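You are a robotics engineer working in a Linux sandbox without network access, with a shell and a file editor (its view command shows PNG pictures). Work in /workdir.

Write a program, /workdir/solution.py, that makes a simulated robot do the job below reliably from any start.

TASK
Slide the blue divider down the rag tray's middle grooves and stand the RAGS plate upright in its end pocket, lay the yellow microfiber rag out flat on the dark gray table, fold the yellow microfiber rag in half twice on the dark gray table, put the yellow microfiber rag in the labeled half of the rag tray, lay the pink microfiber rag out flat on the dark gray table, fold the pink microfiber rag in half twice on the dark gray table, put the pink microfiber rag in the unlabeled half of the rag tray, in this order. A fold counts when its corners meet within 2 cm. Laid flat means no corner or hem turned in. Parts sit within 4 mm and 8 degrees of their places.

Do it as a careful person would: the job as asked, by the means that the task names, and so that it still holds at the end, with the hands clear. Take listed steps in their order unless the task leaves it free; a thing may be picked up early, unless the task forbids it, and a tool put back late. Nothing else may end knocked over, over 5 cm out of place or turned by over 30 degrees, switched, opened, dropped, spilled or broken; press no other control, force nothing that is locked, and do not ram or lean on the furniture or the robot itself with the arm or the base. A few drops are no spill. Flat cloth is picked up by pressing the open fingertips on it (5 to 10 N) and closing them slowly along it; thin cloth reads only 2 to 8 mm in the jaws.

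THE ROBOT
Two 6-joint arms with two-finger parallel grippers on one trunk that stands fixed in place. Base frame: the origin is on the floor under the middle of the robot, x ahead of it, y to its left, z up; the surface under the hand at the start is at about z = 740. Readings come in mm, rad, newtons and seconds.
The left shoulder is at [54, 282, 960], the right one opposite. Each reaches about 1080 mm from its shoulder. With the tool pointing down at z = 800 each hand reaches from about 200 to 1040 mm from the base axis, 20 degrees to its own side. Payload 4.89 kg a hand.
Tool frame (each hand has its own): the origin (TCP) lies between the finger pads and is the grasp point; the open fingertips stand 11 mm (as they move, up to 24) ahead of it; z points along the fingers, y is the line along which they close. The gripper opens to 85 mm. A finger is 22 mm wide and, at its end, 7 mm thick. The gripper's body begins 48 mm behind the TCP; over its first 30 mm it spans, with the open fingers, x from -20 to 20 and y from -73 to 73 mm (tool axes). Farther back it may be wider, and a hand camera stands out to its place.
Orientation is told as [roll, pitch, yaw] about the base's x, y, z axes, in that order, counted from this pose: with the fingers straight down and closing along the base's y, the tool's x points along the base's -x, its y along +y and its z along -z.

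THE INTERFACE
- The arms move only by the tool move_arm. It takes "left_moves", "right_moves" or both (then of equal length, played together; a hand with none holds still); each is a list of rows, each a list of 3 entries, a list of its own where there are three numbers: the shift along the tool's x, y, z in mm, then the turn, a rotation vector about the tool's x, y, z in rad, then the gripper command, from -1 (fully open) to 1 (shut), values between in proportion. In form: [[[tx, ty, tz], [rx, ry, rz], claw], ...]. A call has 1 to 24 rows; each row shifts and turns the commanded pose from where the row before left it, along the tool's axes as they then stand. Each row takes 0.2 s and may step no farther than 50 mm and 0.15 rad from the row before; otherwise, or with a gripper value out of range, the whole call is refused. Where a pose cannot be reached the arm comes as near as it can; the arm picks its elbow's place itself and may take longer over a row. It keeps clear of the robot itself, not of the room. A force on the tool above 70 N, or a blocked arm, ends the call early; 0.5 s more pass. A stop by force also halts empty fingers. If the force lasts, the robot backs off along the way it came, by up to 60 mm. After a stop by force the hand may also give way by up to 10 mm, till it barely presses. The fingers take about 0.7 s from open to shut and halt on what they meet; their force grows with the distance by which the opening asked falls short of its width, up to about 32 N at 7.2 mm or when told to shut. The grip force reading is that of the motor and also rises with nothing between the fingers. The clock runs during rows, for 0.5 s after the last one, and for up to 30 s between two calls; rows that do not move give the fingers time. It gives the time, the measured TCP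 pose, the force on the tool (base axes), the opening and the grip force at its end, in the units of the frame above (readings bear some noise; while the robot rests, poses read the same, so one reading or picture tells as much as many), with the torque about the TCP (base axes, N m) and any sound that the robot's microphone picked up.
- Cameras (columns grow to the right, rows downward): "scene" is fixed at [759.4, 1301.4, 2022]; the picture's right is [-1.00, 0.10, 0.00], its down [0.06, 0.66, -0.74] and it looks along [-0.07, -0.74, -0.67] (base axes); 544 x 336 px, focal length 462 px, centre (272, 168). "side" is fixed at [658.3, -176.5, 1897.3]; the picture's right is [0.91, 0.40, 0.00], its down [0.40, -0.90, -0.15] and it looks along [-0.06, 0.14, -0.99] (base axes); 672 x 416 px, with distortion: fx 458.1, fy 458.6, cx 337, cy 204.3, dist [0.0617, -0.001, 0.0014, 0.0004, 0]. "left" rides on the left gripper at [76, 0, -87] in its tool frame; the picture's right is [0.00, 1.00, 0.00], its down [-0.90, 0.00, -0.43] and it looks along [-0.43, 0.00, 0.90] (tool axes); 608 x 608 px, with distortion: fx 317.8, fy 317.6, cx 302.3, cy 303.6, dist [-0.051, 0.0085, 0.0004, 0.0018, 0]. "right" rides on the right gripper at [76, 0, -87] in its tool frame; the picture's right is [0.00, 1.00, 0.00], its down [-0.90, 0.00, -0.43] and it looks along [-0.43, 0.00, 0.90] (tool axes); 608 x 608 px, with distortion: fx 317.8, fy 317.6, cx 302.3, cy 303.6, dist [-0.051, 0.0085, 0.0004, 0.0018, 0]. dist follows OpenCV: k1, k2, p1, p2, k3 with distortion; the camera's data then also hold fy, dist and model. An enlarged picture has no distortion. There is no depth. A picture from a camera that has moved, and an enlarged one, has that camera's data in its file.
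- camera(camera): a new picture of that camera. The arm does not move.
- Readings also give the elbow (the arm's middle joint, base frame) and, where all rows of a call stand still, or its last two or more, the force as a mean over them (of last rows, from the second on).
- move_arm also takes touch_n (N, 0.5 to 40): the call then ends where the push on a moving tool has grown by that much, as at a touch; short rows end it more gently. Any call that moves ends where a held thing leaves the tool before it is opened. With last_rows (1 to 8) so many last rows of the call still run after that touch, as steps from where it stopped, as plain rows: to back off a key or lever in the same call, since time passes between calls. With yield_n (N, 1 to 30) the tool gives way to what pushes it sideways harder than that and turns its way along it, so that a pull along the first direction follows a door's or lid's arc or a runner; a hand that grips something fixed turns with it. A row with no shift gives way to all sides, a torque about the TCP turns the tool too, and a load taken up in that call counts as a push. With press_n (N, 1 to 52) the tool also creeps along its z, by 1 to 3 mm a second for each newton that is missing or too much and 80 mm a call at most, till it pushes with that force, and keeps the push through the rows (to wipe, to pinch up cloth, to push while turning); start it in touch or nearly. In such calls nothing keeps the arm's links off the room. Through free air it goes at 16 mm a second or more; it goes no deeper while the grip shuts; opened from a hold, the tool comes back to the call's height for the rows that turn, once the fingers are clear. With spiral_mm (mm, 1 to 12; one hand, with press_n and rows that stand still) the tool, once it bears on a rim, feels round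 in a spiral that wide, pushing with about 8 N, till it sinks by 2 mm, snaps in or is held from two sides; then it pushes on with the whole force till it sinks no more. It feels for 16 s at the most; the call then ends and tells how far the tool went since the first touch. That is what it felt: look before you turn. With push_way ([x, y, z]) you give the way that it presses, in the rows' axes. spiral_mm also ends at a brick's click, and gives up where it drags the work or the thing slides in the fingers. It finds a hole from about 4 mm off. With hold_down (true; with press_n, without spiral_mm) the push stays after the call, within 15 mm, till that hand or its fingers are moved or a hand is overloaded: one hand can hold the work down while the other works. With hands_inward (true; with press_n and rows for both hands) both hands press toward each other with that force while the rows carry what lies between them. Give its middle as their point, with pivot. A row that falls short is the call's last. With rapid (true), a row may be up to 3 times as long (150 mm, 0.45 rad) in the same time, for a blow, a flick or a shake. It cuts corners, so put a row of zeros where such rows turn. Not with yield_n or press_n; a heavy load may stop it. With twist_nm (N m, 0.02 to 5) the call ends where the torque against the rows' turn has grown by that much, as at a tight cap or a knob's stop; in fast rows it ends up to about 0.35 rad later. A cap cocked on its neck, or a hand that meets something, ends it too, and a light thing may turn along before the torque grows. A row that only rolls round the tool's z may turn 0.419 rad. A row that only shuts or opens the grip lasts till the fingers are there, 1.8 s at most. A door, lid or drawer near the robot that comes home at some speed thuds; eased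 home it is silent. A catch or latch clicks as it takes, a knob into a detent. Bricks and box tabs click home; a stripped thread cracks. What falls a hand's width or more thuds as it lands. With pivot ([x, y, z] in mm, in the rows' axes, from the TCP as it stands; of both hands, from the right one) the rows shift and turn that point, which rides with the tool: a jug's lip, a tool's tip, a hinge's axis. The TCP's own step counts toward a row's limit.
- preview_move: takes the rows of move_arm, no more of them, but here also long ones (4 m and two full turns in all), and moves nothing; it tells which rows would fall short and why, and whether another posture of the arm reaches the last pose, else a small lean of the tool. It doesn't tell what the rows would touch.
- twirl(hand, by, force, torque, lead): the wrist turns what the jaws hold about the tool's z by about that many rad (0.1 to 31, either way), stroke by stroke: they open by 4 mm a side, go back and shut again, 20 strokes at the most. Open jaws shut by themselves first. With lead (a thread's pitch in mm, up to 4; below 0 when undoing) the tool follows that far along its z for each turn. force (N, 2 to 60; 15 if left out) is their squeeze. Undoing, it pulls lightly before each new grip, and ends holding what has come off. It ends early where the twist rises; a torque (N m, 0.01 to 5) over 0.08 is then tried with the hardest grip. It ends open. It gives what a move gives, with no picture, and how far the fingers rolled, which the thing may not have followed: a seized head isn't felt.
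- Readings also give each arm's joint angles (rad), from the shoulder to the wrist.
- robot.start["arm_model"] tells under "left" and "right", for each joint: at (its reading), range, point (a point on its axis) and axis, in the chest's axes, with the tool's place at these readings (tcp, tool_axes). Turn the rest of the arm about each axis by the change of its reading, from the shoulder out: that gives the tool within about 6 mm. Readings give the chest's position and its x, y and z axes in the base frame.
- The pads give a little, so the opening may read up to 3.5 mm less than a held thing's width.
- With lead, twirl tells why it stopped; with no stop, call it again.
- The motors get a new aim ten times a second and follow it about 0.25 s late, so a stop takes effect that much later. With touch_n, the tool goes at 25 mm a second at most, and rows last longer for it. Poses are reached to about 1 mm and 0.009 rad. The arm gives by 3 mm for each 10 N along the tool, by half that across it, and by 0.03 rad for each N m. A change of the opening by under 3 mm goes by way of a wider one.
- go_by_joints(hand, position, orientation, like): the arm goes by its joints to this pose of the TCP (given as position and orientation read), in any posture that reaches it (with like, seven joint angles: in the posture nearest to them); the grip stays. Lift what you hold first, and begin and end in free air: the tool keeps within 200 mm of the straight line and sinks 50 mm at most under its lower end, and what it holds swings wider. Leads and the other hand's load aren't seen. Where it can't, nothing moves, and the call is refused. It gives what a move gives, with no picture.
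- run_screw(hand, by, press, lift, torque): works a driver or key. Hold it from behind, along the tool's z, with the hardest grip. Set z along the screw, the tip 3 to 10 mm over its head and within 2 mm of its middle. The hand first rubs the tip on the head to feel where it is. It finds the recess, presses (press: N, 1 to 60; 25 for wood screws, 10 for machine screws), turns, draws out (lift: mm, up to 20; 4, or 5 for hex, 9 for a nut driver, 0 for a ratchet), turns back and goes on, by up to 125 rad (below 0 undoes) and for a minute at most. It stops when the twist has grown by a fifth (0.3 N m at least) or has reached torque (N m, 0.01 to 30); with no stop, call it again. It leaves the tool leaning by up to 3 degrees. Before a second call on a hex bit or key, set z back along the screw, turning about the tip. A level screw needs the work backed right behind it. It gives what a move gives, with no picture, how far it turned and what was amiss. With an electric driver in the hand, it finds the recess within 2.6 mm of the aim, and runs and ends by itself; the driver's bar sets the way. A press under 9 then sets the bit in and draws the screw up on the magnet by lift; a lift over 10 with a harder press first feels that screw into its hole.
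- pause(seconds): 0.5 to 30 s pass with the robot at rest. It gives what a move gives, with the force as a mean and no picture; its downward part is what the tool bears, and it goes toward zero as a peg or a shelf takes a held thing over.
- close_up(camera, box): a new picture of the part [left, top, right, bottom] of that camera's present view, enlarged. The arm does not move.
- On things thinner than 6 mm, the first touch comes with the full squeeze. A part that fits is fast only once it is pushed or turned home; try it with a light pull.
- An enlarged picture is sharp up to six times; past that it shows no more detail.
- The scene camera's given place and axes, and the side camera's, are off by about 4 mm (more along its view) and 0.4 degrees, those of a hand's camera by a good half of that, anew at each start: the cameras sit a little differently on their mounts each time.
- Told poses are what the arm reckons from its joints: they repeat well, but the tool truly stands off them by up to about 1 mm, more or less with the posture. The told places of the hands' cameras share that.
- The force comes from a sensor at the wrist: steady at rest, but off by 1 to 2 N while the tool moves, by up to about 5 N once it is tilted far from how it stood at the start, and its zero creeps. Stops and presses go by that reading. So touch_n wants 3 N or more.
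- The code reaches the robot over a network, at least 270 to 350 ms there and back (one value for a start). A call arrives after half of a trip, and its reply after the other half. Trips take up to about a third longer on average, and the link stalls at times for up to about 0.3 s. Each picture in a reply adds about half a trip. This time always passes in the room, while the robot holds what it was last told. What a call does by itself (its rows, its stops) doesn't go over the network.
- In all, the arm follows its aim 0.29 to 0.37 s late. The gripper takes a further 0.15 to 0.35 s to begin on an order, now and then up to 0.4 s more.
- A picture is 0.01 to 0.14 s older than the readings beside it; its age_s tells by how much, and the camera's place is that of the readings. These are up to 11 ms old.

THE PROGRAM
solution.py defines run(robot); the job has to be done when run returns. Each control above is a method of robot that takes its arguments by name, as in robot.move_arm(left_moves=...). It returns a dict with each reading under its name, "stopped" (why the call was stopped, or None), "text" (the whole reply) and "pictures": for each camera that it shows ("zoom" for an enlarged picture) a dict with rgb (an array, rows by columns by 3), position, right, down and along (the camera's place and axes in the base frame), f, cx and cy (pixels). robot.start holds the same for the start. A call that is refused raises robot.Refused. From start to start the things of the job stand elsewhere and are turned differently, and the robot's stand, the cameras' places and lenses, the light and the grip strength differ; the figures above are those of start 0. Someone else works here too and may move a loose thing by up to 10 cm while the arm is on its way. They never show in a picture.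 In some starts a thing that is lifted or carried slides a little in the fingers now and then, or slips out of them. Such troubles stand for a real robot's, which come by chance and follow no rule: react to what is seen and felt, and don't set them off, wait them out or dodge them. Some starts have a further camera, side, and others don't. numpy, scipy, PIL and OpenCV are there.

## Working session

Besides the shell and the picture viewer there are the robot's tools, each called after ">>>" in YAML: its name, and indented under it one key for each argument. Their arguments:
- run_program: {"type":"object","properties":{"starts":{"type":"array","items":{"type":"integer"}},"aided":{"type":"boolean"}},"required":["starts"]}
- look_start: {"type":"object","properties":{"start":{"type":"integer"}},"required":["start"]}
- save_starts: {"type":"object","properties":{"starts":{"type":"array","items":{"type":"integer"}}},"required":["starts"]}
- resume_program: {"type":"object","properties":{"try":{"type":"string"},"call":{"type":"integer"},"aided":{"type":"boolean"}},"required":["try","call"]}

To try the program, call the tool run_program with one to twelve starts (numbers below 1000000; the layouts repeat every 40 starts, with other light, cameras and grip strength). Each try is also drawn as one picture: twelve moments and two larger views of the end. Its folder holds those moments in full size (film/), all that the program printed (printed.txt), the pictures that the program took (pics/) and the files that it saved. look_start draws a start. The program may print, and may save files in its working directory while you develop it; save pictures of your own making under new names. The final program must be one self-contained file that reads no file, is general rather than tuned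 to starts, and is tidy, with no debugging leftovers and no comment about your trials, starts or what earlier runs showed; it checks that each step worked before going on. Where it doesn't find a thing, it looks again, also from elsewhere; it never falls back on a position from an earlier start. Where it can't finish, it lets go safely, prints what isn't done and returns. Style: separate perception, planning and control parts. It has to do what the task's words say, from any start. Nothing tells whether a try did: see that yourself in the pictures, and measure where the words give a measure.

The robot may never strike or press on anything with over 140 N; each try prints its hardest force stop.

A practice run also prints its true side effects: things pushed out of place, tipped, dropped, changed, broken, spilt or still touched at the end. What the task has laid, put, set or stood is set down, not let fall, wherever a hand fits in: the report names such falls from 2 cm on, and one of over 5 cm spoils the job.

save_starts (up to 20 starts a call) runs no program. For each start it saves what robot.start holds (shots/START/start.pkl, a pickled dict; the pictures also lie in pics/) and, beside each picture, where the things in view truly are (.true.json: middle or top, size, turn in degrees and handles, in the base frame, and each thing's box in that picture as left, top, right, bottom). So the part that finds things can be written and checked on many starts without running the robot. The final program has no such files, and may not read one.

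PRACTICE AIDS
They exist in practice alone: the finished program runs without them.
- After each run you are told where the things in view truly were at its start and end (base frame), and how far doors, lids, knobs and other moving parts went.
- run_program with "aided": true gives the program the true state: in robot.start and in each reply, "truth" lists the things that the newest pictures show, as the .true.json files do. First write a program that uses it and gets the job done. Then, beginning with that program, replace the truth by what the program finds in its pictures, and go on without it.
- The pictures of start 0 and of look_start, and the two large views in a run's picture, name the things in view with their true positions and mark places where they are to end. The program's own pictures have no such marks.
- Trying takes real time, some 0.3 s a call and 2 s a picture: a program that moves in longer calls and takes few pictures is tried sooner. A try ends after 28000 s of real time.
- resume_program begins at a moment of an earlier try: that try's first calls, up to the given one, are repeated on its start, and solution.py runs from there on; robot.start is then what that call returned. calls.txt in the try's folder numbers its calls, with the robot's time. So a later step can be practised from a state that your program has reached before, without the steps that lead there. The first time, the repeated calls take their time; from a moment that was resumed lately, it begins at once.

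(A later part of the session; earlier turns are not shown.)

```bash
cd /workdir; ls; ls src dev; wc -l src/*.py dev/*.py; for d in runs/029_*; do echo "== $d"; cat $d/log.txt | cut -c1-220 | head -40; done
```

```text
build.py
dev
mont.py
pics
runs
shots
solution.py
src
start0
summ.py
tmp
v
dev:
__pycache__
devlog.py
exp.py
fake.py
head.py
hv.py
lib.py
t1.py
t_c.py
t_d.py
t_f.py
t_fold.py
t_k.py
t_p2.py
t_pr.py
tv.py

src:
a_base.py
b1_pictures.py
b2_rags.py
c_kin.py
d1_cloth_plan.py
d2_fold_plan.py
e_arms.py
f1_cloth_ctl.py
  140 src/a_base.py
   77 src/b1_pictures.py
  127 src/b2_rags.py
  134 src/c_kin.py
  122 src/d1_cloth_plan.py
   65 src/d2_fold_plan.py
   88 src/e_arms.py
  114 src/f1_cloth_ctl.py
   49 dev/devlog.py
  136 dev/exp.py
   23 dev/fake.py
   26 dev/head.py
   14 dev/hv.py
  136 dev/lib.py
    4 dev/t1.py
   36 dev/t_c.py
   37 dev/t_d.py
   33 dev/t_f.py
   58 dev/t_fold.py
   38 dev/t_k.py
   24 dev/t_p2.py
   25 dev/t_pr.py
   16 dev/tv.py
 1522 total
== runs/029_start1
[2.2 #1] view:772 n=6 l [762, 267, 1041] F[-0.4, 0.5, -0.4] w85.1 r [599, -84, 1021] F[0.0, -0.2, 0.1] w85.1
TOP 1 01_park_P 0.26 808 [[822,342,741],[768,272,741],[840,173,741],[665,192,745]] sides [217, 88, 122, 176] max 217
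[5.3 #4] slide:797 n=5 l [749, 257, 827] F[-0.5, 0.1, -0.2] w85.1 r [599, -84, 1021] F[0.1, 0.3, -0.4] w85.1
[6.6 #5] slide:798 n=2 l [750, 259, 758] F[-0.4, 0.5, 1.7] w85.1
[8.5 #6] slide:799 n=5 press_n l [749, 258, 755] F[0.3, 2.2, 5.4] w85.1
[11.5 #7] slide:801 n=7 press_n l [878, 258, 755] F[-1.9, 0.1, 5.7] w83.7
[12.9 #8] slide:802 n=2 l [877, 259, 796] F[-0.3, 1.2, 1.0] w82.3 stopped in row 2 (left hand): the held thing left the tool; the commanded pose is now the measured one
[14.0 #9] slide:802 n=1 l [878, 258, 824] F[-0.8, 0.2, 0.2] w82.3
[16.5 #10] view:772 n=7 l [537, 156, 1040] F[-1.2, 0.8, 0.5] w85.1 r [483, -194, 1021] F[0.2, 0.7, 0.0] w85.1
TOP 1 02_p0_Y 0.3 800 [[533,233,741],[498,135,743],[546,9,741],[589,225,743]] sides [56, 104, 134, 220] max 224
side 3.05 74 219.0 0.29
[19.8 #13] pinch:807 n=6 l [592, 204, 833] F[-0.6, -0.1, 0.9] w50.1 r [555, 31, 831] F[0.5, -0.3, 0.3] w50.1
[21.1 #14] pinch:808 n=2 l [592, 204, 769] F[-0.1, 0.3, 1.2] w50.1 r [555, 30, 767] F[0.4, 0.0, 0.3] w50.1
[24.7 #15] pinch:809 n=10 press_n l [590, 178, 767] F[-0.6, 3.3, 11.1] w3.1 r [568, 53, 766] F[0.3, -0.3, 11.9] w2.5
[28.1 #16] spread_by_corners:830 n=12 l [461, 226, 1084] F[-0.2, 0.2, -0.2] w2.8 r [460, 58, 1082] F[0.3, 1.1, -0.8] w2.5
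[31.1 #17] stretch:821 n=12 touch_n l [461, 268, 1084] F[-0.6, -2.4, -0.2] w2.8 r [460, 12, 1084] F[0.6, 3.2, -0.5] w2.5 stopped in row 9 (right hand): the force on the tool changed by as much as was asked; the commanded
span 247.348911108182
[35.7 #18] spread_by_corners:834 n=18 l [702, 266, 773] F[-1.4, 0.6, 0.1] w2.8 r [701, 17, 772] F[0.5, 0.2, 0.0] w2.5
[37.8 #19] spread_by_corners:836 n=6 l [700, 264, 833] F[-1.3, 0.7, 0.5] w36.1 r [701, 16, 833] F[0.9, 0.3, -0.1] w36.4
[40.0 #20] view:772 n=6 l [587, 140, 1042] F[0.2, 0.5, 0.6] w85.1 r [530, -210, 1020] F[-0.2, 0.2, -0.4] w85.1
TOP 1 03_p1_Y 0.99 751 [[441,304,743],[433,12,746],[721,1,741],[719,278,750]] sides [279, 292, 288, 277] max 412
side 3.27 2 294.0 1.01
[43.2 #23] slide:797 n=5 l [548, 155, 827] F[-0.5, 0.2, 0.7] w84.8 r [530, -210, 1020] F[0.5, 0.6, -0.5] w85.1
[44.5 #24] slide:798 n=2 l [548, 156, 758] F[-0.1, 0.1, 0.4] w85.1
[46.4 #25] slide:799 n=5 press_n l [548, 156, 752] F[-3.0, 1.1, 7.7] w85.7
[48.3 #26] slide:801 n=5 press_n l [492, 140, 752] F[1.2, 1.0, 5.4] w85.7
[49.7 #27] slide:802 n=2 l [492, 140, 819] F[-0.9, 0.5, -0.2] w85.1
[51.6 #28] view:772 n=5 l [531, 136, 1042] F[-0.6, 0.8, -0.1] w85.1 r [476, -214, 1021] F[0.4, 1.1, 0.1] w85.1
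TOP 1 04_edge_Y 0.98 750 [[385,287,738],[382,-6,736],[671,-11,741],[666,264,750]] sides [282, 293, 289, 275] max 413
clamps [np.float64(32.46283115518628), np.float64(34.01469106456368)]
[56.1 #31] clamp:815 n=8 l [391, 262, 839] F[-0.4, 1.2, -1.1] w81.2 r [382, 22, 845] F[1.3, -0.8, -1.1] w85.1
[57.5 #32] clamp:816 n=20 l [391, 262, 809] F[-1.0, 1.6, -2.0] w81.2 r [382, 23, 789] F[1.1, -1.0, -1.7] w80.4 left hand out of reach, approached as far as the arm can: row 2 (row 2: the arm would meet the robot's body; 
TROUBLE left hand out of reach, approached as far as the arm can: row 2 (row 2: the arm would meet the robot's body; short by 28.0 mm and 0.0 rad)
== runs/029_start121
[2.3 #1] view:772 n=6 l [762, 266, 1040] F[-0.3, 0.3, -0.3] w85.2 r [599, -84, 1021] F[-0.8, 0.0, 0.1] w85.2
TOP 121 01_park_P 0.26 808 [[822,342,741],[768,273,741],[840,173,741],[665,192,745]] sides [217, 87, 123, 176] max 217
[5.4 #4] slide:797 n=5 l [751, 257, 827] F[0.4, 0.0, 0.1] w85.2 r [599, -84, 1021] F[-0.7, 1.1, -0.9] w85.2
[6.8 #5] slide:798 n=2 l [750, 258, 758] F[0.3, 0.4, 1.7] w85.2
[8.8 #6] slide:799 n=5 press_n l [750, 257, 756] F[0.0, 0.9, 4.9] w85.2
[11.2 #7] slide:801 n=7 press_n l [876, 258, 754] F[-1.1, 0.2, 3.9] w85.2
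[12.6 #8] slide:802 n=2 l [876, 258, 821] F[0.0, 0.1, -0.2] w84.3
[15.0 #9] view:772 n=7 l [539, 156, 1042] F[0.8, 0.2, -0.1] w84.3 r [484, -194, 1020] F[-0.3, 0.1, 0.1] w85.2
TOP 121 02_p0_Y 0.3 800 [[533,233,741],[498,136,743],[546,10,741],[589,225,743]] sides [56, 103, 134, 219] max 223
side 3.08 73 216.0 0.29
[19.0 #12] pinch:807 n=8 l [608, 181, 833] F[-0.1, 0.3, -0.1] w40.0 r [583, 38, 832] F[-0.5, 0.6, -0.3] w39.7
[20.4 #13] pinch:808 n=2 l [608, 182, 769] F[0.7, 0.2, 0.1] w40.0 r [586, 39, 769] F[-0.4, 0.5, 0.0] w39.7
[28.6 #14] pinch:809 n=10 press_n l [608, 182, 765] F[0.0, 0.0, 9.0] w4.7 r [585, 39, 765] F[-0.2, 0.9, 9.3] w2.5
[32.0 #15] spread_by_corners:830 n=12 l [461, 218, 1086] F[-1.7, -24.3, 1.9] w5.6 r [461, 63, 1084] F[1.7, 24.2, -3.2] w4.3
[33.4 #16] stretch:821 n=12 touch_n l [460, 216, 1087] F[-1.0, -15.0, 1.3] w3.1 r [460, 64, 1085] F[0.6, 14.4, -1.9] w3.1 stopped in row 2 (left hand): the force on the tool changed by as much as was asked; the commanded
span 141.8717243017864
[38.0 #17] spread_by_corners:834 n=18 l [702, 214, 773] F[-1.0, -10.3, 1.1] w2.8 r [701, 69, 770] F[0.6, 10.3, -0.5] w2.8
[40.7 #18] spread_by_corners:836 n=6 l [701, 212, 832] F[0.1, 0.3, -0.3] w36.0 r [701, 67, 832] F[-0.1, -0.3, -0.8] w36.3
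[44.1 #19] view:772 n=12 l [587, 140, 1041] F[0.7, 0.7, -0.2] w85.2 r [531, -210, 1021] F[0.0, -0.3, -0.4] w85.2
TOP 121 03_p1_Y 0.74 769 [[460,230,741],[432,28,747],[724,33,743],[698,248,742]] sides [238, 204, 292, 216] max 345
side 3.24 13 291.0 0.74
[47.7 #22] slide:797 n=7 l [573, 142, 828] F[-0.3, -0.2, 0.3] w85.2 r [531, -210, 1021] F[-0.4, -0.3, -0.6] w85.2
[49.1 #23] slide:798 n=2 l [572, 143, 758] F[0.3, 0.0, 0.0] w85.2
[51.8 #24] slide:799 n=5 press_n l [573, 141, 752] F[0.0, 0.3, 7.0] w84.0
[56.0 #25] slide:801 n=16 press_n l [492, 140, 752] F[0.4, -0.1, 5.4] w84.0
[57.4 #26] slide:802 n=2 l [491, 140, 820] F[0.6, -0.6, -0.4] w83.1
[59.4 #27] view:772 n=5 l [504, 136, 1041] F[1.0, -0.5, -0.2] w83.1 r [448, -214, 1020] F[0.1, 0.2, -0.3] w85.2
TOP 121 04_edge_Y 0.63 769 [[485,258,741],[375,246,703],[429,-35,741],[633,106,743]] sides [212, 116, 288, 247] max 298
== runs/029_start127
[2.0 #1] view:772 n=5 l [744, 393, 1041] F[0.2, -0.4, -0.5] w85.2 r [600, 43, 1021] F[-0.1, -0.1, -0.1] w85.2
TOP 127 01_park_P 0.28 794 [[748,521,741],[730,417,741],[839,326,767],[669,376,741]] sides [165, 105, 144, 179] max 216
[5.2 #4] slide:797 n=5 l [750, 398, 828] F[0.6, 0.0, 0.1] w85.2 r [600, 42, 1021] F[-0.7, 0.7, -0.7] w85.2
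[6.6 #5] slide:798 n=2 l [751, 398, 759] F[0.3, -0.2, 2.2] w85.2
[8.6 #6] slide:799 n=5 press_n l [750, 399, 757] F[0.9, 0.1, 5.0] w85.5
[10.6 #7] slide:801 n=5 press_n l [826, 398, 757] F[-1.4, 0.4, 5.3] w82.5
[12.0 #8] slide:802 n=2 l [827, 399, 802] F[1.1, 0.3, -1.2] w84.3 stopped in row 2 (left hand): the held thing left the tool; the commanded pose is now the measured one
[13.2 #9] slide:802 n=1 l [826, 398, 825] F[0.2, 0.5, -0.6] w84.3
[16.5 #10] view:772 n=7 l [539, 355, 1042] F[-0.3, 0.6, -0.9] w84.3 r [483, 5, 1021] F[-0.3, 0.9, -0.6] w85.2
TOP 127 02_p0_Y 0.32 799 [[542,440,741],[491,356,741],[503,211,741],[614,416,743]] sides [75, 98, 145, 233] max 233
side 2.88 75 232.0 0.31
[21.1 #13] pinch:807 n=7 l [606, 369, 833] F[0.5, -0.1, -0.1] w39.6 r [549, 223, 833] F[-0.2, 0.8, -0.1] w40.5
[23.4 #14] pinch:808 n=2 l [606, 369, 769] F[0.3, 0.9, -0.4] w39.6 r [547, 225, 769] F[-0.7, 0.0, -0.4] w40.5
[33.7 #15] pinch:809 n=10 press_n l [607, 369, 766] F[1.4, 0.7, 7.7] w6.3 r [548, 224, 766] F[-0.3, 2.0, 9.3] w2.7
[37.7 #16] spread_by_corners:830 n=15 l [410, 385, 1083] F[0.1, -5.1, -1.0] w2.4 r [412, 217, 1083] F[-0.3, 5.6, -1.2] w2.4
[39.0 #17] stretch:821 n=12 touch_n l [410, 385, 1084] F[0.1, -3.6, -0.6] w2.4 r [411, 217, 1085] F[0.4, 4.4, -0.7] w2.4 stopped in row 2 (right hand): the force on the tool changed by as much as was asked; the commanded
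span 159.55777973192096
[43.6 #18] spread_by_corners:834 n=18 l [653, 384, 772] F[0.5, -1.2, -0.3] w2.4 r [652, 220, 770] F[-0.4, 0.9, 0.2] w2.4
[45.8 #19] spread_by_corners:836 n=6 l [651, 380, 833] F[0.7, 0.0, -0.9] w36.3 r [651, 220, 833] F[0.0, 0.6, -0.4] w36.3
[49.2 #20] view:772 n=12 l [537, 300, 1042] F[0.5, 0.0, -1.0] w85.2 r [481, -50, 1021] F[0.2, 0.0, -0.8] w85.2
TOP 127 03_p1_Y 0.92 762 [[385,446,749],[394,153,741],[683,172,741],[675,430,741]] sides [290, 293, 289, 258] max 404
side 3.31 2 291.0 0.92
[52.9 #23] slide:797 n=7 l [520, 323, 828] F[0.4, 0.4, -0.3] w85.2 r [482, -50, 1021] F[-0.3, 0.6, -0.1] w85.2
[54.3 #24] slide:798 n=2 l [521, 323, 758] F[0.9, 0.5, -0.6] w85.2
[57.0 #25] slide:799 n=5 press_n l [522, 323, 753] F[-0.2, -0.5, 9.2] w82.8
[61.8 #26] slide:801 n=19 press_n l [442, 300, 753] F[-0.2, -0.3, 7.7] w82.5
[63.1 #27] slide:802 n=2 l [442, 301, 782] F[1.6, 0.6, -0.8] w84.3 stopped in row 2 (left hand): the held thing left the tool; the commanded pose is now the measured one
[64.3 #28] slide:802 n=1 l [442, 299, 820] F[0.3, 0.1, -0.7] w84.3
[66.3 #29] view:772 n=5 l [471, 311, 1041] F[1.1, 0.1, -1.4] w84.3 r [415, -39, 1021] F[0.0, 0.6, -0.4] w85.2
TOP 127 04_edge_Y 0.69 771 [[323,209,693],[422,118,741],[630,289,741],[418,472,743]] sides [284, 142, 269, 280] max 354
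== runs/029_start13
[2.0 #1] view:772 n=5 l [873, 231, 1041] F[0.3, -0.5, 0.1] w85.2 r [600, -119, 1021] F[-0.3, -0.3, -0.3] w85.2
TOP 13 01_park_P 0.26 799 [[833,349,741],[866,232,741],[987,190,744],[795,171,742]] sides [182, 121, 128, 192] max 221
[5.5 #4] slide:797 n=5 l [895, 241, 828] F[0.2, 0.9, 0.6] w85.2 r [600, -120, 1022] F[-0.4, -0.5, -0.5] w85.2
[6.9 #5] slide:798 n=2 l [896, 241, 758] F[0.2, 0.8, 1.2] w85.2
[8.9 #6] slide:799 n=5 press_n l [895, 242, 755] F[-0.3, -0.3, 3.9] w85.2
[11.0 #7] slide:801 n=5 press_n l [975, 242, 756] F[-1.0, 0.9, 3.6] w85.2
[12.5 #8] slide:802 n=2 l [974, 242, 825] F[0.7, -0.2, 0.8] w85.2
[14.9 #9] view:772 n=7 l [645, 157, 1039] F[0.5, 0.1, 0.6] w85.2 r [591, -191, 1020] F[0.0, -0.2, -0.2] w85.2
TOP 13 02_p0_Y 0.3 804 [[607,255,741],[592,148,741],[693,23,741],[661,239,741]] sides [56, 108, 160, 218] max 247
side 2.89 91 217.0 0.3
[18.9 #12] pinch:807 n=6 l [667, 221, 831] F[0.6, -0.3, 1.5] w50.4 r [707, 47, 833] F[-0.2, -0.2, -0.3] w50.4
[20.3 #13] pinch:808 n=2 l [666, 220, 767] F[-0.1, -0.3, 0.4] w50.4 r [708, 47, 769] F[0.1, 0.0, -0.4] w50.4
[24.3 #14] pinch:809 n=10 press_n l [673, 196, 766] F[-0.5, 0.9, 10.8] w2.4 r [712, 72, 767] F[0.6, -3.0, 11.9] w2.0
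[27.6 #15] spread_by_corners:830 n=11 l [561, 254, 1083] F[0.1, -0.1, -0.5] w2.4 r [563, 85, 1083] F[0.0, 0.0, -0.9] w2.0
[30.3 #16] stretch:821 n=12 touch_n l [561, 288, 1082] F[0.3, -2.6, 0.2] w2.4 r [563, 52, 1083] F[0.2, 2.1, -0.8] w2.0 stopped in row 8 (left hand): the force on the tool changed by as much as was asked; the commanded po
span 227.09837052347592
[35.2 #17] spread_by_corners:834 n=18 l [802, 286, 773] F[0.0, -1.0, -0.8] w2.4 r [802, 55, 772] F[-0.5, 0.7, -0.4] w2.0
[37.4 #18] spread_by_corners:836 n=6 l [801, 283, 833] F[0.7, -0.1, 0.1] w36.4 r [802, 57, 833] F[0.0, -0.2, -0.8] w36.0
[40.8 #19] view:772 n=7 l [686, 170, 1041] F[0.2, 0.6, -0.1] w85.2 r [601, -180, 1023] F[0.3, -0.4, 0.0] w84.8
TOP 13 03_p1_Y 0.98 760 [[536,311,741],[545,21,741],[832,33,741],[799,291,741]] sides [263, 290, 287, 260] max 406
side 3.05 3 290.0 1.0
[45.1 #22] slide:797 n=5 l [656, 173, 827] F[0.6, 0.8, -0.1] w85.2 r [601, -180, 1023] F[0.1, 0.1, -0.2] w84.8
[46.5 #23] slide:798 n=2 l [656, 174, 757] F[0.6, 0.4, 0.5] w85.2
[48.6 #24] slide:799 n=5 press_n l [656, 174, 752] F[-1.2, 0.4, 7.2] w85.6
[50.6 #25] slide:801 n=5 press_n l [593, 170, 752] F[2.4, 0.9, 6.1] w85.6
[52.1 #26] slide:802 n=2 l [592, 170, 819] F[0.3, 0.2, -0.2] w85.2
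[54.1 #27] view:772 n=5 l [628, 163, 1042] F[-0.5, 0.6, 0.5] w85.2 r [574, -188, 1021] F[0.6, 0.0, -0.5] w84.8
TOP 13 04_edge_Y 0.95 754 [[480,310,728],[493,21,724],[769,26,741],[765,300,741]] sides [285, 289, 276, 274] max 405
clamps [np.float64(30.57484814453229), np.float64(22.947711580578012)]
[58.6 #30] clamp:815 n=8 l [484, 285, 845] F[0.9, -0.1, 1.0] w80.4 r [493, 45, 846] F[-0.1, -0.8, 0.2] w80.8
[63.7 #31] clamp:816 n=20 l [488, 285, 760] F[-1.6, -2.5, 1.2] w2.0 r [489, 44, 761] F[-3.4, -1.7, 1.2] w1.6
[66.7 #32] spread_from_edge:848 n=10 l [560, 284, 1086] F[1.1, 0.5, -0.4] w2.0 r [562, 54, 1084] F[0.2, -0.4, -0.7] w1.6
[68.8 #33] stretch:821 n=12 touch_n l [561, 294, 1084] F[0.3, -2.1, -0.6] w2.0 r [561, 44, 1084] F[-0.1, 2.0, -0.4] w1.6 stopped in row 6 (right hand): the force on the tool changed by as much as was asked; the commanded
span 242.22779013389086
[73.6 #34] spread_from_edge:851 n=18 l [812, 292, 775] F[0.2, 1.0, -0.5] w2.0 r [808, 46, 778] F[-0.7, 0.0, 0.0] w1.6
[76.5 #35] spread_from_edge:853 n=9 l [834, 291, 842] F[0.0, 0.1, 0.3] w36.4 r [822, 50, 838] F[-0.3, -0.1, -1.1] w28.8
[79.0 #36] view:772 n=7 l [697, 170, 1042] F[0.7, 0.9, 0.5] w85.2 r [600, -180, 1021] F[-0.1, -0.3, -0.9] w85.2
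TOP 13 05_p2_Y 0.99 761 [[836,313,751],[835,23,751],[544,23,747],[551,306,761]] sides [285, 290, 291, 283] max 411
== runs/029_start133
[2.4 #1] view:772 n=7 l [873, 230, 1041] F[-0.5, -0.3, 0.0] w85.3 r [600, -120, 1021] F[0.1, 0.0, -0.1] w85.3
TOP 133 01_park_P 0.26 799 [[833,349,741],[866,232,741],[987,190,744],[795,171,742]] sides [182, 121, 128, 192] max 221
[5.8 #4] slide:797 n=5 l [890, 236, 828] F[0.1, -0.7, -0.2] w85.3 r [600, -120, 1021] F[-0.4, 0.4, -0.4] w85.3
[7.2 #5] slide:798 n=2 l [891, 234, 758] F[0.1, 0.0, 1.1] w85.3
[9.1 #6] slide:799 n=5 press_n l [890, 234, 754] F[0.2, -0.6, 5.1] w85.7
[11.7 #7] slide:801 n=5 press_n l [975, 235, 755] F[-0.6, -0.6, 3.6] w85.3
[13.1 #8] slide:802 n=2 l [974, 236, 823] F[0.3, -0.1, -0.4] w84.2
[15.6 #9] view:772 n=7 l [646, 158, 1040] F[-0.1, -0.1, -0.1] w84.2 r [591, -191, 1021] F[0.1, 0.0, 0.1] w85.3
TOP 133 02_p0_Y 0.3 804 [[607,255,741],[592,148,741],[693,23,741],[661,239,741]] sides [56, 108, 160, 218] max 247
side 3.0 89 215.0 0.3
[19.8 #12] pinch:807 n=9 l [688, 198, 832] F[0.3, -0.4, 0.3] w40.3 r [723, 57, 833] F[-0.1, -0.3, -0.2] w40.7
[21.1 #13] pinch:808 n=2 l [689, 198, 769] F[0.2, -0.6, 0.5] w40.3 r [723, 56, 768] F[-0.3, -0.3, 0.3] w40.7
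[30.0 #14] pinch:809 n=10 press_n l [689, 198, 765] F[0.4, -0.4, 8.4] w8.6 r [724, 57, 765] F[1.3, 0.6, 9.1] w2.5
[33.0 #15] spread_by_corners:830 n=10 l [561, 250, 1083] F[-0.5, -16.8, 0.6] w3.2 r [560, 91, 1083] F[1.6, 17.0, -1.4] w2.9
< truncated lines 213-280 >
...],[866,232,741],[987,191,744],[795,172,742]] sides [181, 121, 127, 192] max 220
[5.5 #4] slide:797 n=5 l [890, 237, 827] F[0.2, 0.1, -0.5] w85.1 r [600, -121, 1021] F[0.0, 0.0, -0.1] w85.1
[6.9 #5] slide:798 n=2 l [889, 236, 758] F[-0.1, -0.6, 1.4] w85.1
[9.0 #6] slide:799 n=5 press_n l [889, 236, 754] F[0.2, 0.5, 3.9] w85.7
[11.6 #7] slide:801 n=5 press_n l [975, 236, 755] F[-0.7, 0.1, 4.2] w84.0
[13.1 #8] slide:802 n=2 l [975, 236, 823] F[-0.2, 0.0, -1.4] w83.2
[15.7 #9] view:772 n=7 l [647, 158, 1043] F[0.3, -0.3, -0.5] w83.2 r [591, -191, 1021] F[-0.2, -0.3, 0.1] w85.1
TOP 53 02_p0_Y 0.3 804 [[607,256,741],[592,148,741],[693,23,741],[660,239,741]] sides [55, 109, 160, 218] max 248
side 2.98 90 217.0 0.3
[19.4 #12] pinch:807 n=6 l [665, 195, 833] F[-0.5, -0.3, -0.9] w40.9 r [702, 64, 832] F[-0.2, -0.1, 0.4] w40.0
[20.9 #13] pinch:808 n=2 l [665, 196, 768] F[0.5, -0.3, -0.1] w40.9 r [702, 64, 769] F[-0.2, 0.2, 0.8] w40.0
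[25.3 #14] pinch:809 n=10 press_n l [666, 196, 765] F[1.0, 0.1, 8.1] w2.5 r [702, 63, 766] F[0.4, 1.9, 9.0] w2.0
[28.4 #15] spread_by_corners:830 n=10 l [562, 255, 1082] F[0.3, -0.5, -0.3] w2.5 r [562, 86, 1083] F[0.4, 0.2, -0.3] w2.0
[30.6 #16] stretch:821 n=12 touch_n l [561, 276, 1082] F[0.3, -2.6, -0.7] w2.5 r [562, 65, 1083] F[0.2, 2.4, -0.1] w2.0 stopped in row 6 (right hand): the force on the tool changed by as much as was asked; the commanded 
span 202.33195261828925
[35.2 #17] spread_by_corners:834 n=18 l [802, 271, 774] F[0.7, -0.8, 0.2] w2.5 r [801, 65, 773] F[-0.1, 0.0, 0.2] w2.0
[37.6 #18] spread_by_corners:836 n=6 l [801, 272, 833] F[0.0, -0.1, -1.0] w36.1 r [801, 69, 832] F[-0.3, -0.4, -0.2] w36.1
[40.1 #19] view:772 n=7 l [687, 171, 1041] F[0.0, 0.2, -0.5] w84.8 r [599, -180, 1020] F[-0.1, -0.2, 0.1] w85.1
TOP 53 03_p1_Y 0.95 765 [[563,338,741],[550,49,741],[835,32,741],[831,290,742]] sides [272, 289, 285, 258] max 409
side 3.19 4 289.0 0.96
[43.5 #22] slide:797 n=5 l [668, 188, 828] F[0.4, -0.4, -0.1] w84.8 r [600, -181, 1020] F[0.1, 0.2, -0.2] w85.1
[45.0 #23] slide:798 n=2 l [668, 187, 757] F[0.0, -0.2, 0.3] w84.8
[47.0 #24] slide:799 n=5 press_n l [668, 186, 752] F[0.5, 0.7, 8.5] w85.7
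[49.0 #25] slide:801 n=5 press_n l [592, 171, 752] F[2.3, -1.0, 6.6] w85.7
[50.4 #26] slide:802 n=2 l [591, 171, 818] F[-0.2, 0.1, -0.4] w84.8
[52.4 #27] view:772 n=5 l [630, 164, 1042] F[0.6, 0.3, -1.0] w84.8 r [573, -186, 1021] F[0.4, 0.2, 0.4] w85.1
TOP 53 04_edge_Y 0.96 749 [[487,321,736],[491,32,724],[766,18,742],[777,299,743]] sides [290, 289, 275, 281] max 411
clamps [np.float64(30.96119300945433), np.float64(29.25217988121764)]
[57.1 #30] clamp:815 n=8 l [484, 294, 846] F[-1.3, 0.9, -1.0] w80.9 r [488, 48, 844] F[-0.1, -1.6, 0.0] w80.4
[62.8 #31] clamp:816 n=20 l [489, 294, 762] F[-1.0, 1.0, 2.7] w2.0 r [488, 48, 760] F[-4.5, -2.7, 0.1] w2.0
[65.9 #32] spread_from_edge:848 n=10 l [563, 286, 1082] F[0.0, -0.3, -0.4] w2.0 r [560, 53, 1086] F[-0.1, -0.1, -0.6] w2.0
[68.0 #33] stretch:821 n=12 touch_n l [563, 297, 1083] F[0.3, -2.5, 0.7] w2.0 r [560, 42, 1084] F[-0.5, 2.3, 0.3] w2.0 stopped in row 6 (right hand): the force on the tool changed by as much as was asked; the commanded p
span 246.72748368330642
[72.7 #34] spread_from_edge:851 n=18 l [814, 294, 777] F[0.7, -1.2, -0.5] w2.0 r [807, 44, 778] F[-0.4, 0.2, -0.2] w2.0
[75.6 #35] spread_from_edge:853 n=9 l [833, 294, 841] F[1.3, -0.7, -0.2] w37.5 r [825, 47, 837] F[-0.3, 0.2, 0.1] w35.3
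[79.0 #36] view:772 n=7 l [698, 170, 1042] F[0.6, 0.4, -0.5] w85.1 r [601, -180, 1022] F[-0.5, -0.4, 0.1] w85.1
TOP 53 05_p2_Y 1.0 751 [[831,319,741],[836,27,751],[543,16,741],[536,308,741]] sides [295, 292, 293, 292] max 418
== runs/029_start7
[2.2 #1] view:772 n=6 l [744, 393, 1041] F[-0.1, -0.3, -0.8] w85.2 r [600, 42, 1021] F[-0.1, 0.2, -0.2] w85.2
TOP 7 01_park_P 0.28 794 [[748,521,741],[730,417,741],[839,326,767],[669,376,741]] sides [165, 105, 144, 179] max 216
[5.2 #4] slide:797 n=5 l [755, 398, 827] F[0.4, -0.9, -0.3] w85.2 r [600, 42, 1021] F[0.1, -0.1, -0.5] w85.2
[6.6 #5] slide:798 n=2 l [754, 398, 758] F[0.2, 0.0, 2.9] w85.2
[9.4 #6] slide:799 n=5 press_n l [754, 398, 757] F[-0.2, 0.1, 3.8] w84.9
[11.3 #7] slide:801 n=5 press_n l [827, 398, 756] F[-2.1, 0.0, 5.9] w85.2
[12.6 #8] slide:802 n=2 l [826, 398, 823] F[0.6, -1.1, -1.1] w84.3
[14.8 #9] view:772 n=7 l [538, 357, 1041] F[-0.7, 0.3, 0.2] w84.3 r [484, 4, 1021] F[0.0, -0.3, -0.1] w85.2
TOP 7 02_p0_Y 0.32 799 [[542,440,741],[491,356,741],[503,211,741],[614,416,743]] sides [75, 98, 145, 233] max 233
side 2.92 75 231.0 0.31
[19.1 #12] pinch:807 n=10 l [598, 401, 833] F[0.8, -0.7, 0.3] w50.5 r [521, 228, 830] F[-0.4, 0.0, 0.0] w49.9
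[20.4 #13] pinch:808 n=2 l [598, 400, 769] F[-0.2, -0.6, 0.2] w50.5 r [521, 227, 767] F[-0.3, 0.4, -0.3] w49.9
[24.0 #14] pinch:809 n=10 press_n l [585, 380, 766] F[1.5, -0.8, 5.4] w3.7 r [542, 246, 765] F[0.8, 0.4, 11.9] w4.7
[27.9 #15] spread_by_corners:830 n=14 l [412, 385, 1080] F[-0.2, -1.0, -1.2] w2.5 r [413, 215, 1083] F[-0.2, 0.2, -0.5] w2.5
[30.5 #16] stretch:821 n=12 touch_n l [412, 417, 1082] F[0.4, -4.2, -0.8] w2.5 r [412, 184, 1084] F[-0.3, 3.2, 0.0] w2.5 stopped in row 7 (left hand): the force on the tool changed by as much as was asked; the commanded 
span 223.94640442546617
[35.0 #17] spread_by_corners:834 n=18 l [651, 411, 773] F[0.5, -0.7, -0.6] w2.5 r [653, 186, 774] F[-1.0, 0.7, 0.9] w2.5
[37.1 #18] spread_by_corners:836 n=6 l [651, 413, 834] F[0.2, -1.2, -0.7] w35.6 r [651, 188, 832] F[0.1, 0.1, -0.5] w36.0
[40.0 #19] view:772 n=10 l [536, 300, 1041] F[-0.3, -1.5, -0.4] w85.2 r [481, -50, 1021] F[0.1, 0.3, -0.1] w85.2
TOP 7 03_p1_Y 0.97 753 [[392,447,747],[396,156,741],[681,165,741],[679,433,741]] sides [287, 291, 285, 268] max 403
side 2.92 3 290.0 0.98
[43.1 #22] slide:797 n=5 l [510, 306, 827] F[-0.6, 0.4, -0.8] w85.2 r [481, -50, 1021] F[-0.2, 0.3, 0.0] w85.2
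[44.4 #23] slide:798 n=2 l [510, 305, 758] F[0.1, -0.8, -0.7] w85.2
[46.3 #24] slide:799 n=5 press_n l [511, 305, 752] F[-1.8, 0.1, 8.3] w85.6
[48.4 #25] slide:801 n=5 press_n l [443, 301, 752] F[2.2, -1.3, 4.7] w85.2
[49.7 #26] slide:802 n=2 l [442, 301, 819] F[0.6, -0.5, -0.1] w85.2
[51.6 #27] view:772 n=5 l [477, 293, 1041] F[0.4, -0.9, -0.4] w85.2 r [423, -57, 1021] F[-0.4, 0.6, -0.2] w85.2
TOP 7 04_edge_Y 0.95 752 [[328,445,732],[344,154,720],[616,158,741],[618,428,741]] sides [290, 291, 272, 270] max 406
TROUBLE the table's edge is out of reach
== runs/029_start81
[2.3 #1] view:772 n=6 l [762, 267, 1040] F[-0.1, -0.2, -0.6] w85.2 r [600, -84, 1021] F[0.4, 0.0, 0.0] w85.2
TOP 81 01_park_P 0.26 808 [[822,342,741],[768,272,741],[840,173,741],[665,192,745]] sides [217, 88, 122, 176] max 217
[5.8 #4] slide:797 n=5 l [753, 254, 828] F[0.5, -0.4, 0.3] w85.2 r [600, -84, 1021] F[0.7, -0.5, -0.3] w85.2
[7.2 #5] slide:798 n=2 l [754, 255, 758] F[-0.1, 0.3, 2.1] w85.2
[9.2 #6] slide:799 n=5 press_n l [754, 256, 756] F[-0.6, 0.3, 5.7] w85.7
[12.3 #7] slide:801 n=7 press_n l [877, 254, 757] F[-0.2, 0.7, 7.5] w77.5
[14.4 #8] slide:802 n=2 l [876, 254, 822] F[0.2, 0.0, -0.6] w85.2
[17.1 #9] view:772 n=7 l [537, 157, 1040] F[0.3, 0.3, 0.1] w85.2 r [482, -193, 1021] F[0.4, 0.2, 0.6] w85.2
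TOP 81 02_p0_Y 0.3 800 [[533,233,741],[498,135,743],[546,9,741],[589,225,743]] sides [56, 104, 134, 220] max 224
side 3.08 74 217.0 0.29
[20.7 #12] pinch:807 n=6 l [589, 168, 831] F[0.2, 0.3, 0.2] w50.3 r [584, 53, 833] F[-1.6, -0.2, 0.4] w50.3
[22.1 #13] pinch:808 n=2 l [589, 167, 768] F[0.3, -0.1, 0.1] w50.3 r [585, 53, 771] F[-0.9, 0.6, -0.2] w50.3
[26.9 #14] pinch:809 n=10 press_n l [588, 167, 765] F[-1.3, -3.7, 9.2] w4.8 r [582, 57, 768] F[0.9, 4.9, 9.9] w6.5
[30.6 #15] spread_by_corners:830 n=13 l [462, 217, 1084] F[0.7, -23.4, 0.1] w2.4 r [460, 63, 1082] F[-0.4, 23.3, -0.8] w3.2
[32.1 #16] stretch:821 n=12 touch_n l [461, 232, 1084] F[0.1, -0.4, -0.5] w2.4 r [461, 48, 1082] F[-0.3, 0.1, -0.2] w0.0 stopped in row 3 (right hand): the held thing left the tool; the commanded pose is now the measured
TROUBLE the fingers hold nothing
== runs/029_start87
[2.1 #1] view:772 n=5 l [744, 392, 1041] F[0.0, 0.0, 0.1] w85.2 r [600, 42, 1021] F[-0.4, -0.1, 0.3] w85.2
TOP 87 01_park_P 0.28 794 [[748,521,741],[730,417,741],[839,326,767],[669,376,741]] sides [165, 105, 144, 179] max 216
[5.4 #4] slide:797 n=5 l [751, 400, 827] F[-0.6, -0.1, -0.4] w85.2 r [600, 42, 1021] F[-0.1, 0.5, -0.2] w85.2
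[6.8 #5] slide:798 n=2 l [750, 400, 759] F[-0.2, 0.1, 3.7] w85.2
[8.9 #6] slide:799 n=5 press_n l [751, 401, 758] F[-0.9, 0.1, 5.7] w85.5
[10.9 #7] slide:801 n=5 press_n l [826, 399, 756] F[-1.7, 0.0, 3.7] w85.2
[12.3 #8] slide:802 n=2 l [826, 400, 824] F[0.1, -0.3, -0.3] w85.2
[14.8 #9] view:772 n=7 l [539, 354, 1041] F[-0.4, -0.2, -0.7] w85.2 r [484, 6, 1020] F[-0.4, 0.1, 0.2] w85.2
TOP 87 02_p0_Y 0.32 799 [[542,440,741],[491,356,741],[503,211,741],[614,416,743]] sides [75, 98, 145, 233] max 233
side 2.88 74 231.0 0.31
[19.3 #12] pinch:807 n=10 l [581, 372, 832] F[-0.1, -0.5, -0.1] w50.4 r [548, 246, 832] F[-0.5, 0.6, 0.2] w50.1
[20.8 #13] pinch:808 n=2 l [581, 371, 767] F[-0.1, 0.2, 0.0] w50.4 r [546, 247, 769] F[-0.3, 0.7, 0.0] w50.4
[30.4 #14] pinch:809 n=10 press_n l [581, 372, 765] F[0.6, -1.4, 9.6] w2.7 r [546, 250, 767] F[0.6, 3.1, 8.8] w2.1
[34.5 #15] spread_by_corners:830 n=15 l [412, 375, 1084] F[-0.5, -36.8, -1.6] w2.7 r [411, 227, 1086] F[0.3, 36.8, 0.2] w2.4
[35.9 #16] stretch:821 n=12 touch_n l [411, 373, 1084] F[0.2, -9.6, -0.9] w2.7 r [410, 228, 1087] F[0.3, 9.6, -0.1] w2.1 stopped in row 2 (left hand): the force on the tool changed by as much as was asked; the commanded 
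span 134.4130521310208
[40.5 #17] spread_by_corners:834 n=18 l [650, 371, 772] F[-0.3, -8.2, -0.1] w2.7 r [651, 229, 773] F[-1.1, 8.3, 0.8] w2.1
[42.9 #18] spread_by_corners:836 n=6 l [652, 369, 834] F[0.2, 0.1, -0.4] w35.7 r [652, 232, 831] F[0.3, 0.4, -0.1] w36.3
[46.0 #19] view:772 n=10 l [536, 299, 1041] F[0.0, -0.3, -0.5] w85.2 r [480, -50, 1021] F[-0.4, 0.1, -0.2] w85.2
TOP 87 03_p1_Y 0.69 770 [[419,419,751],[438,222,741],[708,195,741],[672,423,743]] sides [253, 198, 271, 230] max 365
side 3.2 15 252.0 0.68
[49.8 #22] slide:797 n=7 l [547, 300, 827] F[0.0, -0.1, -0.2] w85.2 r [480, -50, 1021] F[-0.6, 0.7, -0.1] w85.2
[51.2 #23] slide:798 n=2 l [547, 300, 758] F[-0.5, -0.1, -0.7] w85.2
[54.2 #24] slide:799 n=5 press_n l [547, 301, 752] F[-1.2, -0.5, 8.9] w85.2
[58.8 #25] slide:801 n=18 press_n l [442, 300, 754] F[-0.3, 0.4, 5.0] w81.9
[60.1 #26] slide:802 n=2 l [443, 301, 782] F[1.0, 0.4, -2.7] w81.3 stopped in row 2 (left hand): the held thing left the tool; the commanded pose is now the measured one
[61.4 #27] slide:802 n=1 l [440, 300, 822] F[-0.2, -0.1, -0.6] w84.3
[63.5 #28] view:772 n=5 l [433, 324, 1041] F[-0.4, 0.3, -0.4] w84.3 r [378, -26, 1020] F[-0.1, 0.1, 0.0] w85.2
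TOP 87 04_edge_Y 0.66 772 [[321,221,696],[489,177,741],[616,327,741],[397,491,744]] sides [284, 179, 196, 273] max 327
== runs/029_start93
[2.2 #1] view:772 n=6 l [873, 230, 1041] F[-0.4, 0.4, 0.3] w85.3 r [599, -120, 1021] F[-0.1, 0.1, -0.2] w85.3
TOP 93 01_park_P 0.26 799 [[833,349,741],[866,232,741],[987,191,744],[795,172,742]] sides [181, 121, 127, 192] max 220
[5.3 #4] slide:797 n=5 l [896, 239, 828] F[-0.4, -0.1, 0.4] w85.3 r [600, -120, 1021] F[0.1, -0.2, -0.2] w85.3
[7.0 #5] slide:798 n=2 l [896, 239, 758] F[0.2, 0.2, 0.7] w85.3
[9.9 #6] slide:799 n=5 press_n l [896, 238, 754] F[-0.3, -0.7, 5.1] w85.3
[12.0 #7] slide:801 n=5 press_n l [974, 239, 756] F[-0.1, 0.2, 3.4] w84.7
[13.3 #8] slide:802 n=2 l [974, 240, 786] F[1.1, 0.2, -0.7] w84.4 stopped in row 2 (left hand): the held thing left the tool; the commanded pose is now the measured one
[14.5 #9] slide:802 n=1 l [973, 239, 827] F[0.3, -0.9, 0.2] w84.4
[16.9 #10] view:772 n=7 l [645, 159, 1040] F[0.1, 0.4, -0.1] w84.4 r [591, -191, 1020] F[-0.1, -0.1, -0.2] w85.3
TOP 93 02_p0_Y 0.3 804 [[607,256,741],[592,148,741],[693,23,741],[660,239,741]] sides [55, 109, 160, 218] max 248
side 2.93 90 216.0 0.3
[20.6 #13] pinch:807 n=7 l [676, 185, 831] F[-0.4, -0.2, 0.0] w50.5 r [716, 77, 833] F[-0.2, 0.3, -0.1] w49.9
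[21.9 #14] pinch:808 n=2 l [676, 184, 767] F[0.1, 0.3, 0.5] w50.5 r [718, 77, 769] F[-0.5, 0.3, -0.3] w49.9
[27.0 #15] pinch:809 n=10 press_n l [677, 185, 766] F[-0.1, 0.9, 8.8] w2.3 r [717, 78, 767] F[-0.3, 1.1, 9.0] w2.0
[30.2 #16] spread_by_corners:830 n=11 l [559, 245, 1084] F[-2.6, -34.4, -1.2] w3.5 r [561, 96, 1084] F[4.1, 34.9, 0.3] w2.3
[31.5 #17] stretch:821 n=12 touch_n l [558, 242, 1085] F[-1.5, -12.5, -0.2] w2.3 r [559, 99, 1086] F[1.5, 12.4, 0.1] w2.0 stopped in row 2 (left hand): the force on the tool changed by as much as was asked; the commanded
span 133.11049480437725
[36.1 #18] spread_by_corners:834 n=18 l [801, 241, 773] F[-1.5, -11.4, -0.7] w2.3 r [799, 100, 774] F[2.2, 12.1, 0.8] w2.0
[38.4 #19] spread_by_corners:836 n=6 l [802, 239, 832] F[-0.6, 0.2, 0.0] w36.0 r [802, 101, 831] F[-0.4, -0.4, -0.8] w36.0
[41.7 #20] view:772 n=7 l [686, 170, 1041] F[0.4, 0.2, 0.0] w85.3 r [600, -182, 1021] F[-0.1, -0.1, -0.1] w85.3
TOP 93 03_p1_Y 0.74 766 [[566,303,742],[586,12,741],[783,119,741],[786,221,742]] sides [234, 291, 224, 102] max 291
side 2.42 10 289.0 0.75
[45.9 #23] slide:797 n=5 l [691, 166, 828] F[0.2, 0.0, 0.1] w85.3 r [600, -180, 1021] F[-0.2, 0.1, -0.4] w85.3
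[47.2 #24] slide:798 n=2 l [691, 166, 758] F[0.6, -0.2, -0.3] w85.3
[49.2 #25] slide:799 n=5 press_n l [691, 166, 753] F[0.9, -0.9, 6.8] w85.5
[51.2 #26] slide:801 n=5 press_n l [592, 170, 752] F[1.8, -0.3, 5.7] w85.5
[52.6 #27] slide:802 n=2 l [591, 170, 820] F[0.4, 0.0, 0.1] w85.3
[54.5 #28] view:772 n=5 l [622, 159, 1041] F[0.2, 0.1, -0.2] w85.3 r [567, -190, 1021] F[0.2, 0.0, -0.5] w85.3
TOP 93 04_edge_Y 0.72 763 [[486,311,716],[495,20,726],[695,126,741],[740,248,741]] sides [262, 291, 226, 130] max 335
clamps [np.float64(17.8813832512539), np.float64(18.113143169905225)]
[59.6 #31] clamp:815 n=8 l [498, 279, 845] F[1.5, -1.0, 0.7] w80.3 r [497, 45, 845] F[2.1, -1.3, -0.9] w80.3
[64.4 #32] clamp:816 n=19 l [490, 278, 763] F[2.2, -1.3, 7.1] w2.3 r [490, 47, 762] F[1.0, -2.0, 4.0] w3.2
[67.5 #33] spread_from_edge:848 n=10 l [563, 280, 1083] F[0.1, -0.3, -0.6] w2.3 r [562, 58, 1082] F[0.0, 0.1, -0.5] w2.9
[69.6 #34] stretch:821 n=12 touch_n l [562, 295, 1083] F[0.9, -1.8, -0.2] w2.3 r [562, 45, 1083] F[-0.3, 2.6, -0.3] w2.9 stopped in row 6 (left hand): the force on the tool changed by as much as was asked; the commanded 
span 241.8334882240982
[74.2 #35] spread_from_edge:851 n=18 l [815, 293, 778] F[-0.9, 0.1, -0.2] w2.3 r [807, 47, 780] F[-0.6, 0.3, -0.1] w2.9
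[76.9 #36] spread_from_edge:853 n=9 l [827, 291, 839] F[-0.7, 0.7, -1.0] w23.5 r [821, 49, 837] F[0.3, 0.0, -0.8] w24.1
[79.5 #37] view:772 n=7 l [697, 170, 1042] F[-0.4, 0.4, 0.6] w85.3 r [599, -180, 1020] F[0.0, 0.0, -0.4] w84.7
TOP 93 05_p2_Y 0.96 758 [[833,326,755],[851,32,758],[576,7,741],[551,299,746]] sides [283, 294, 276, 293] max 409
```

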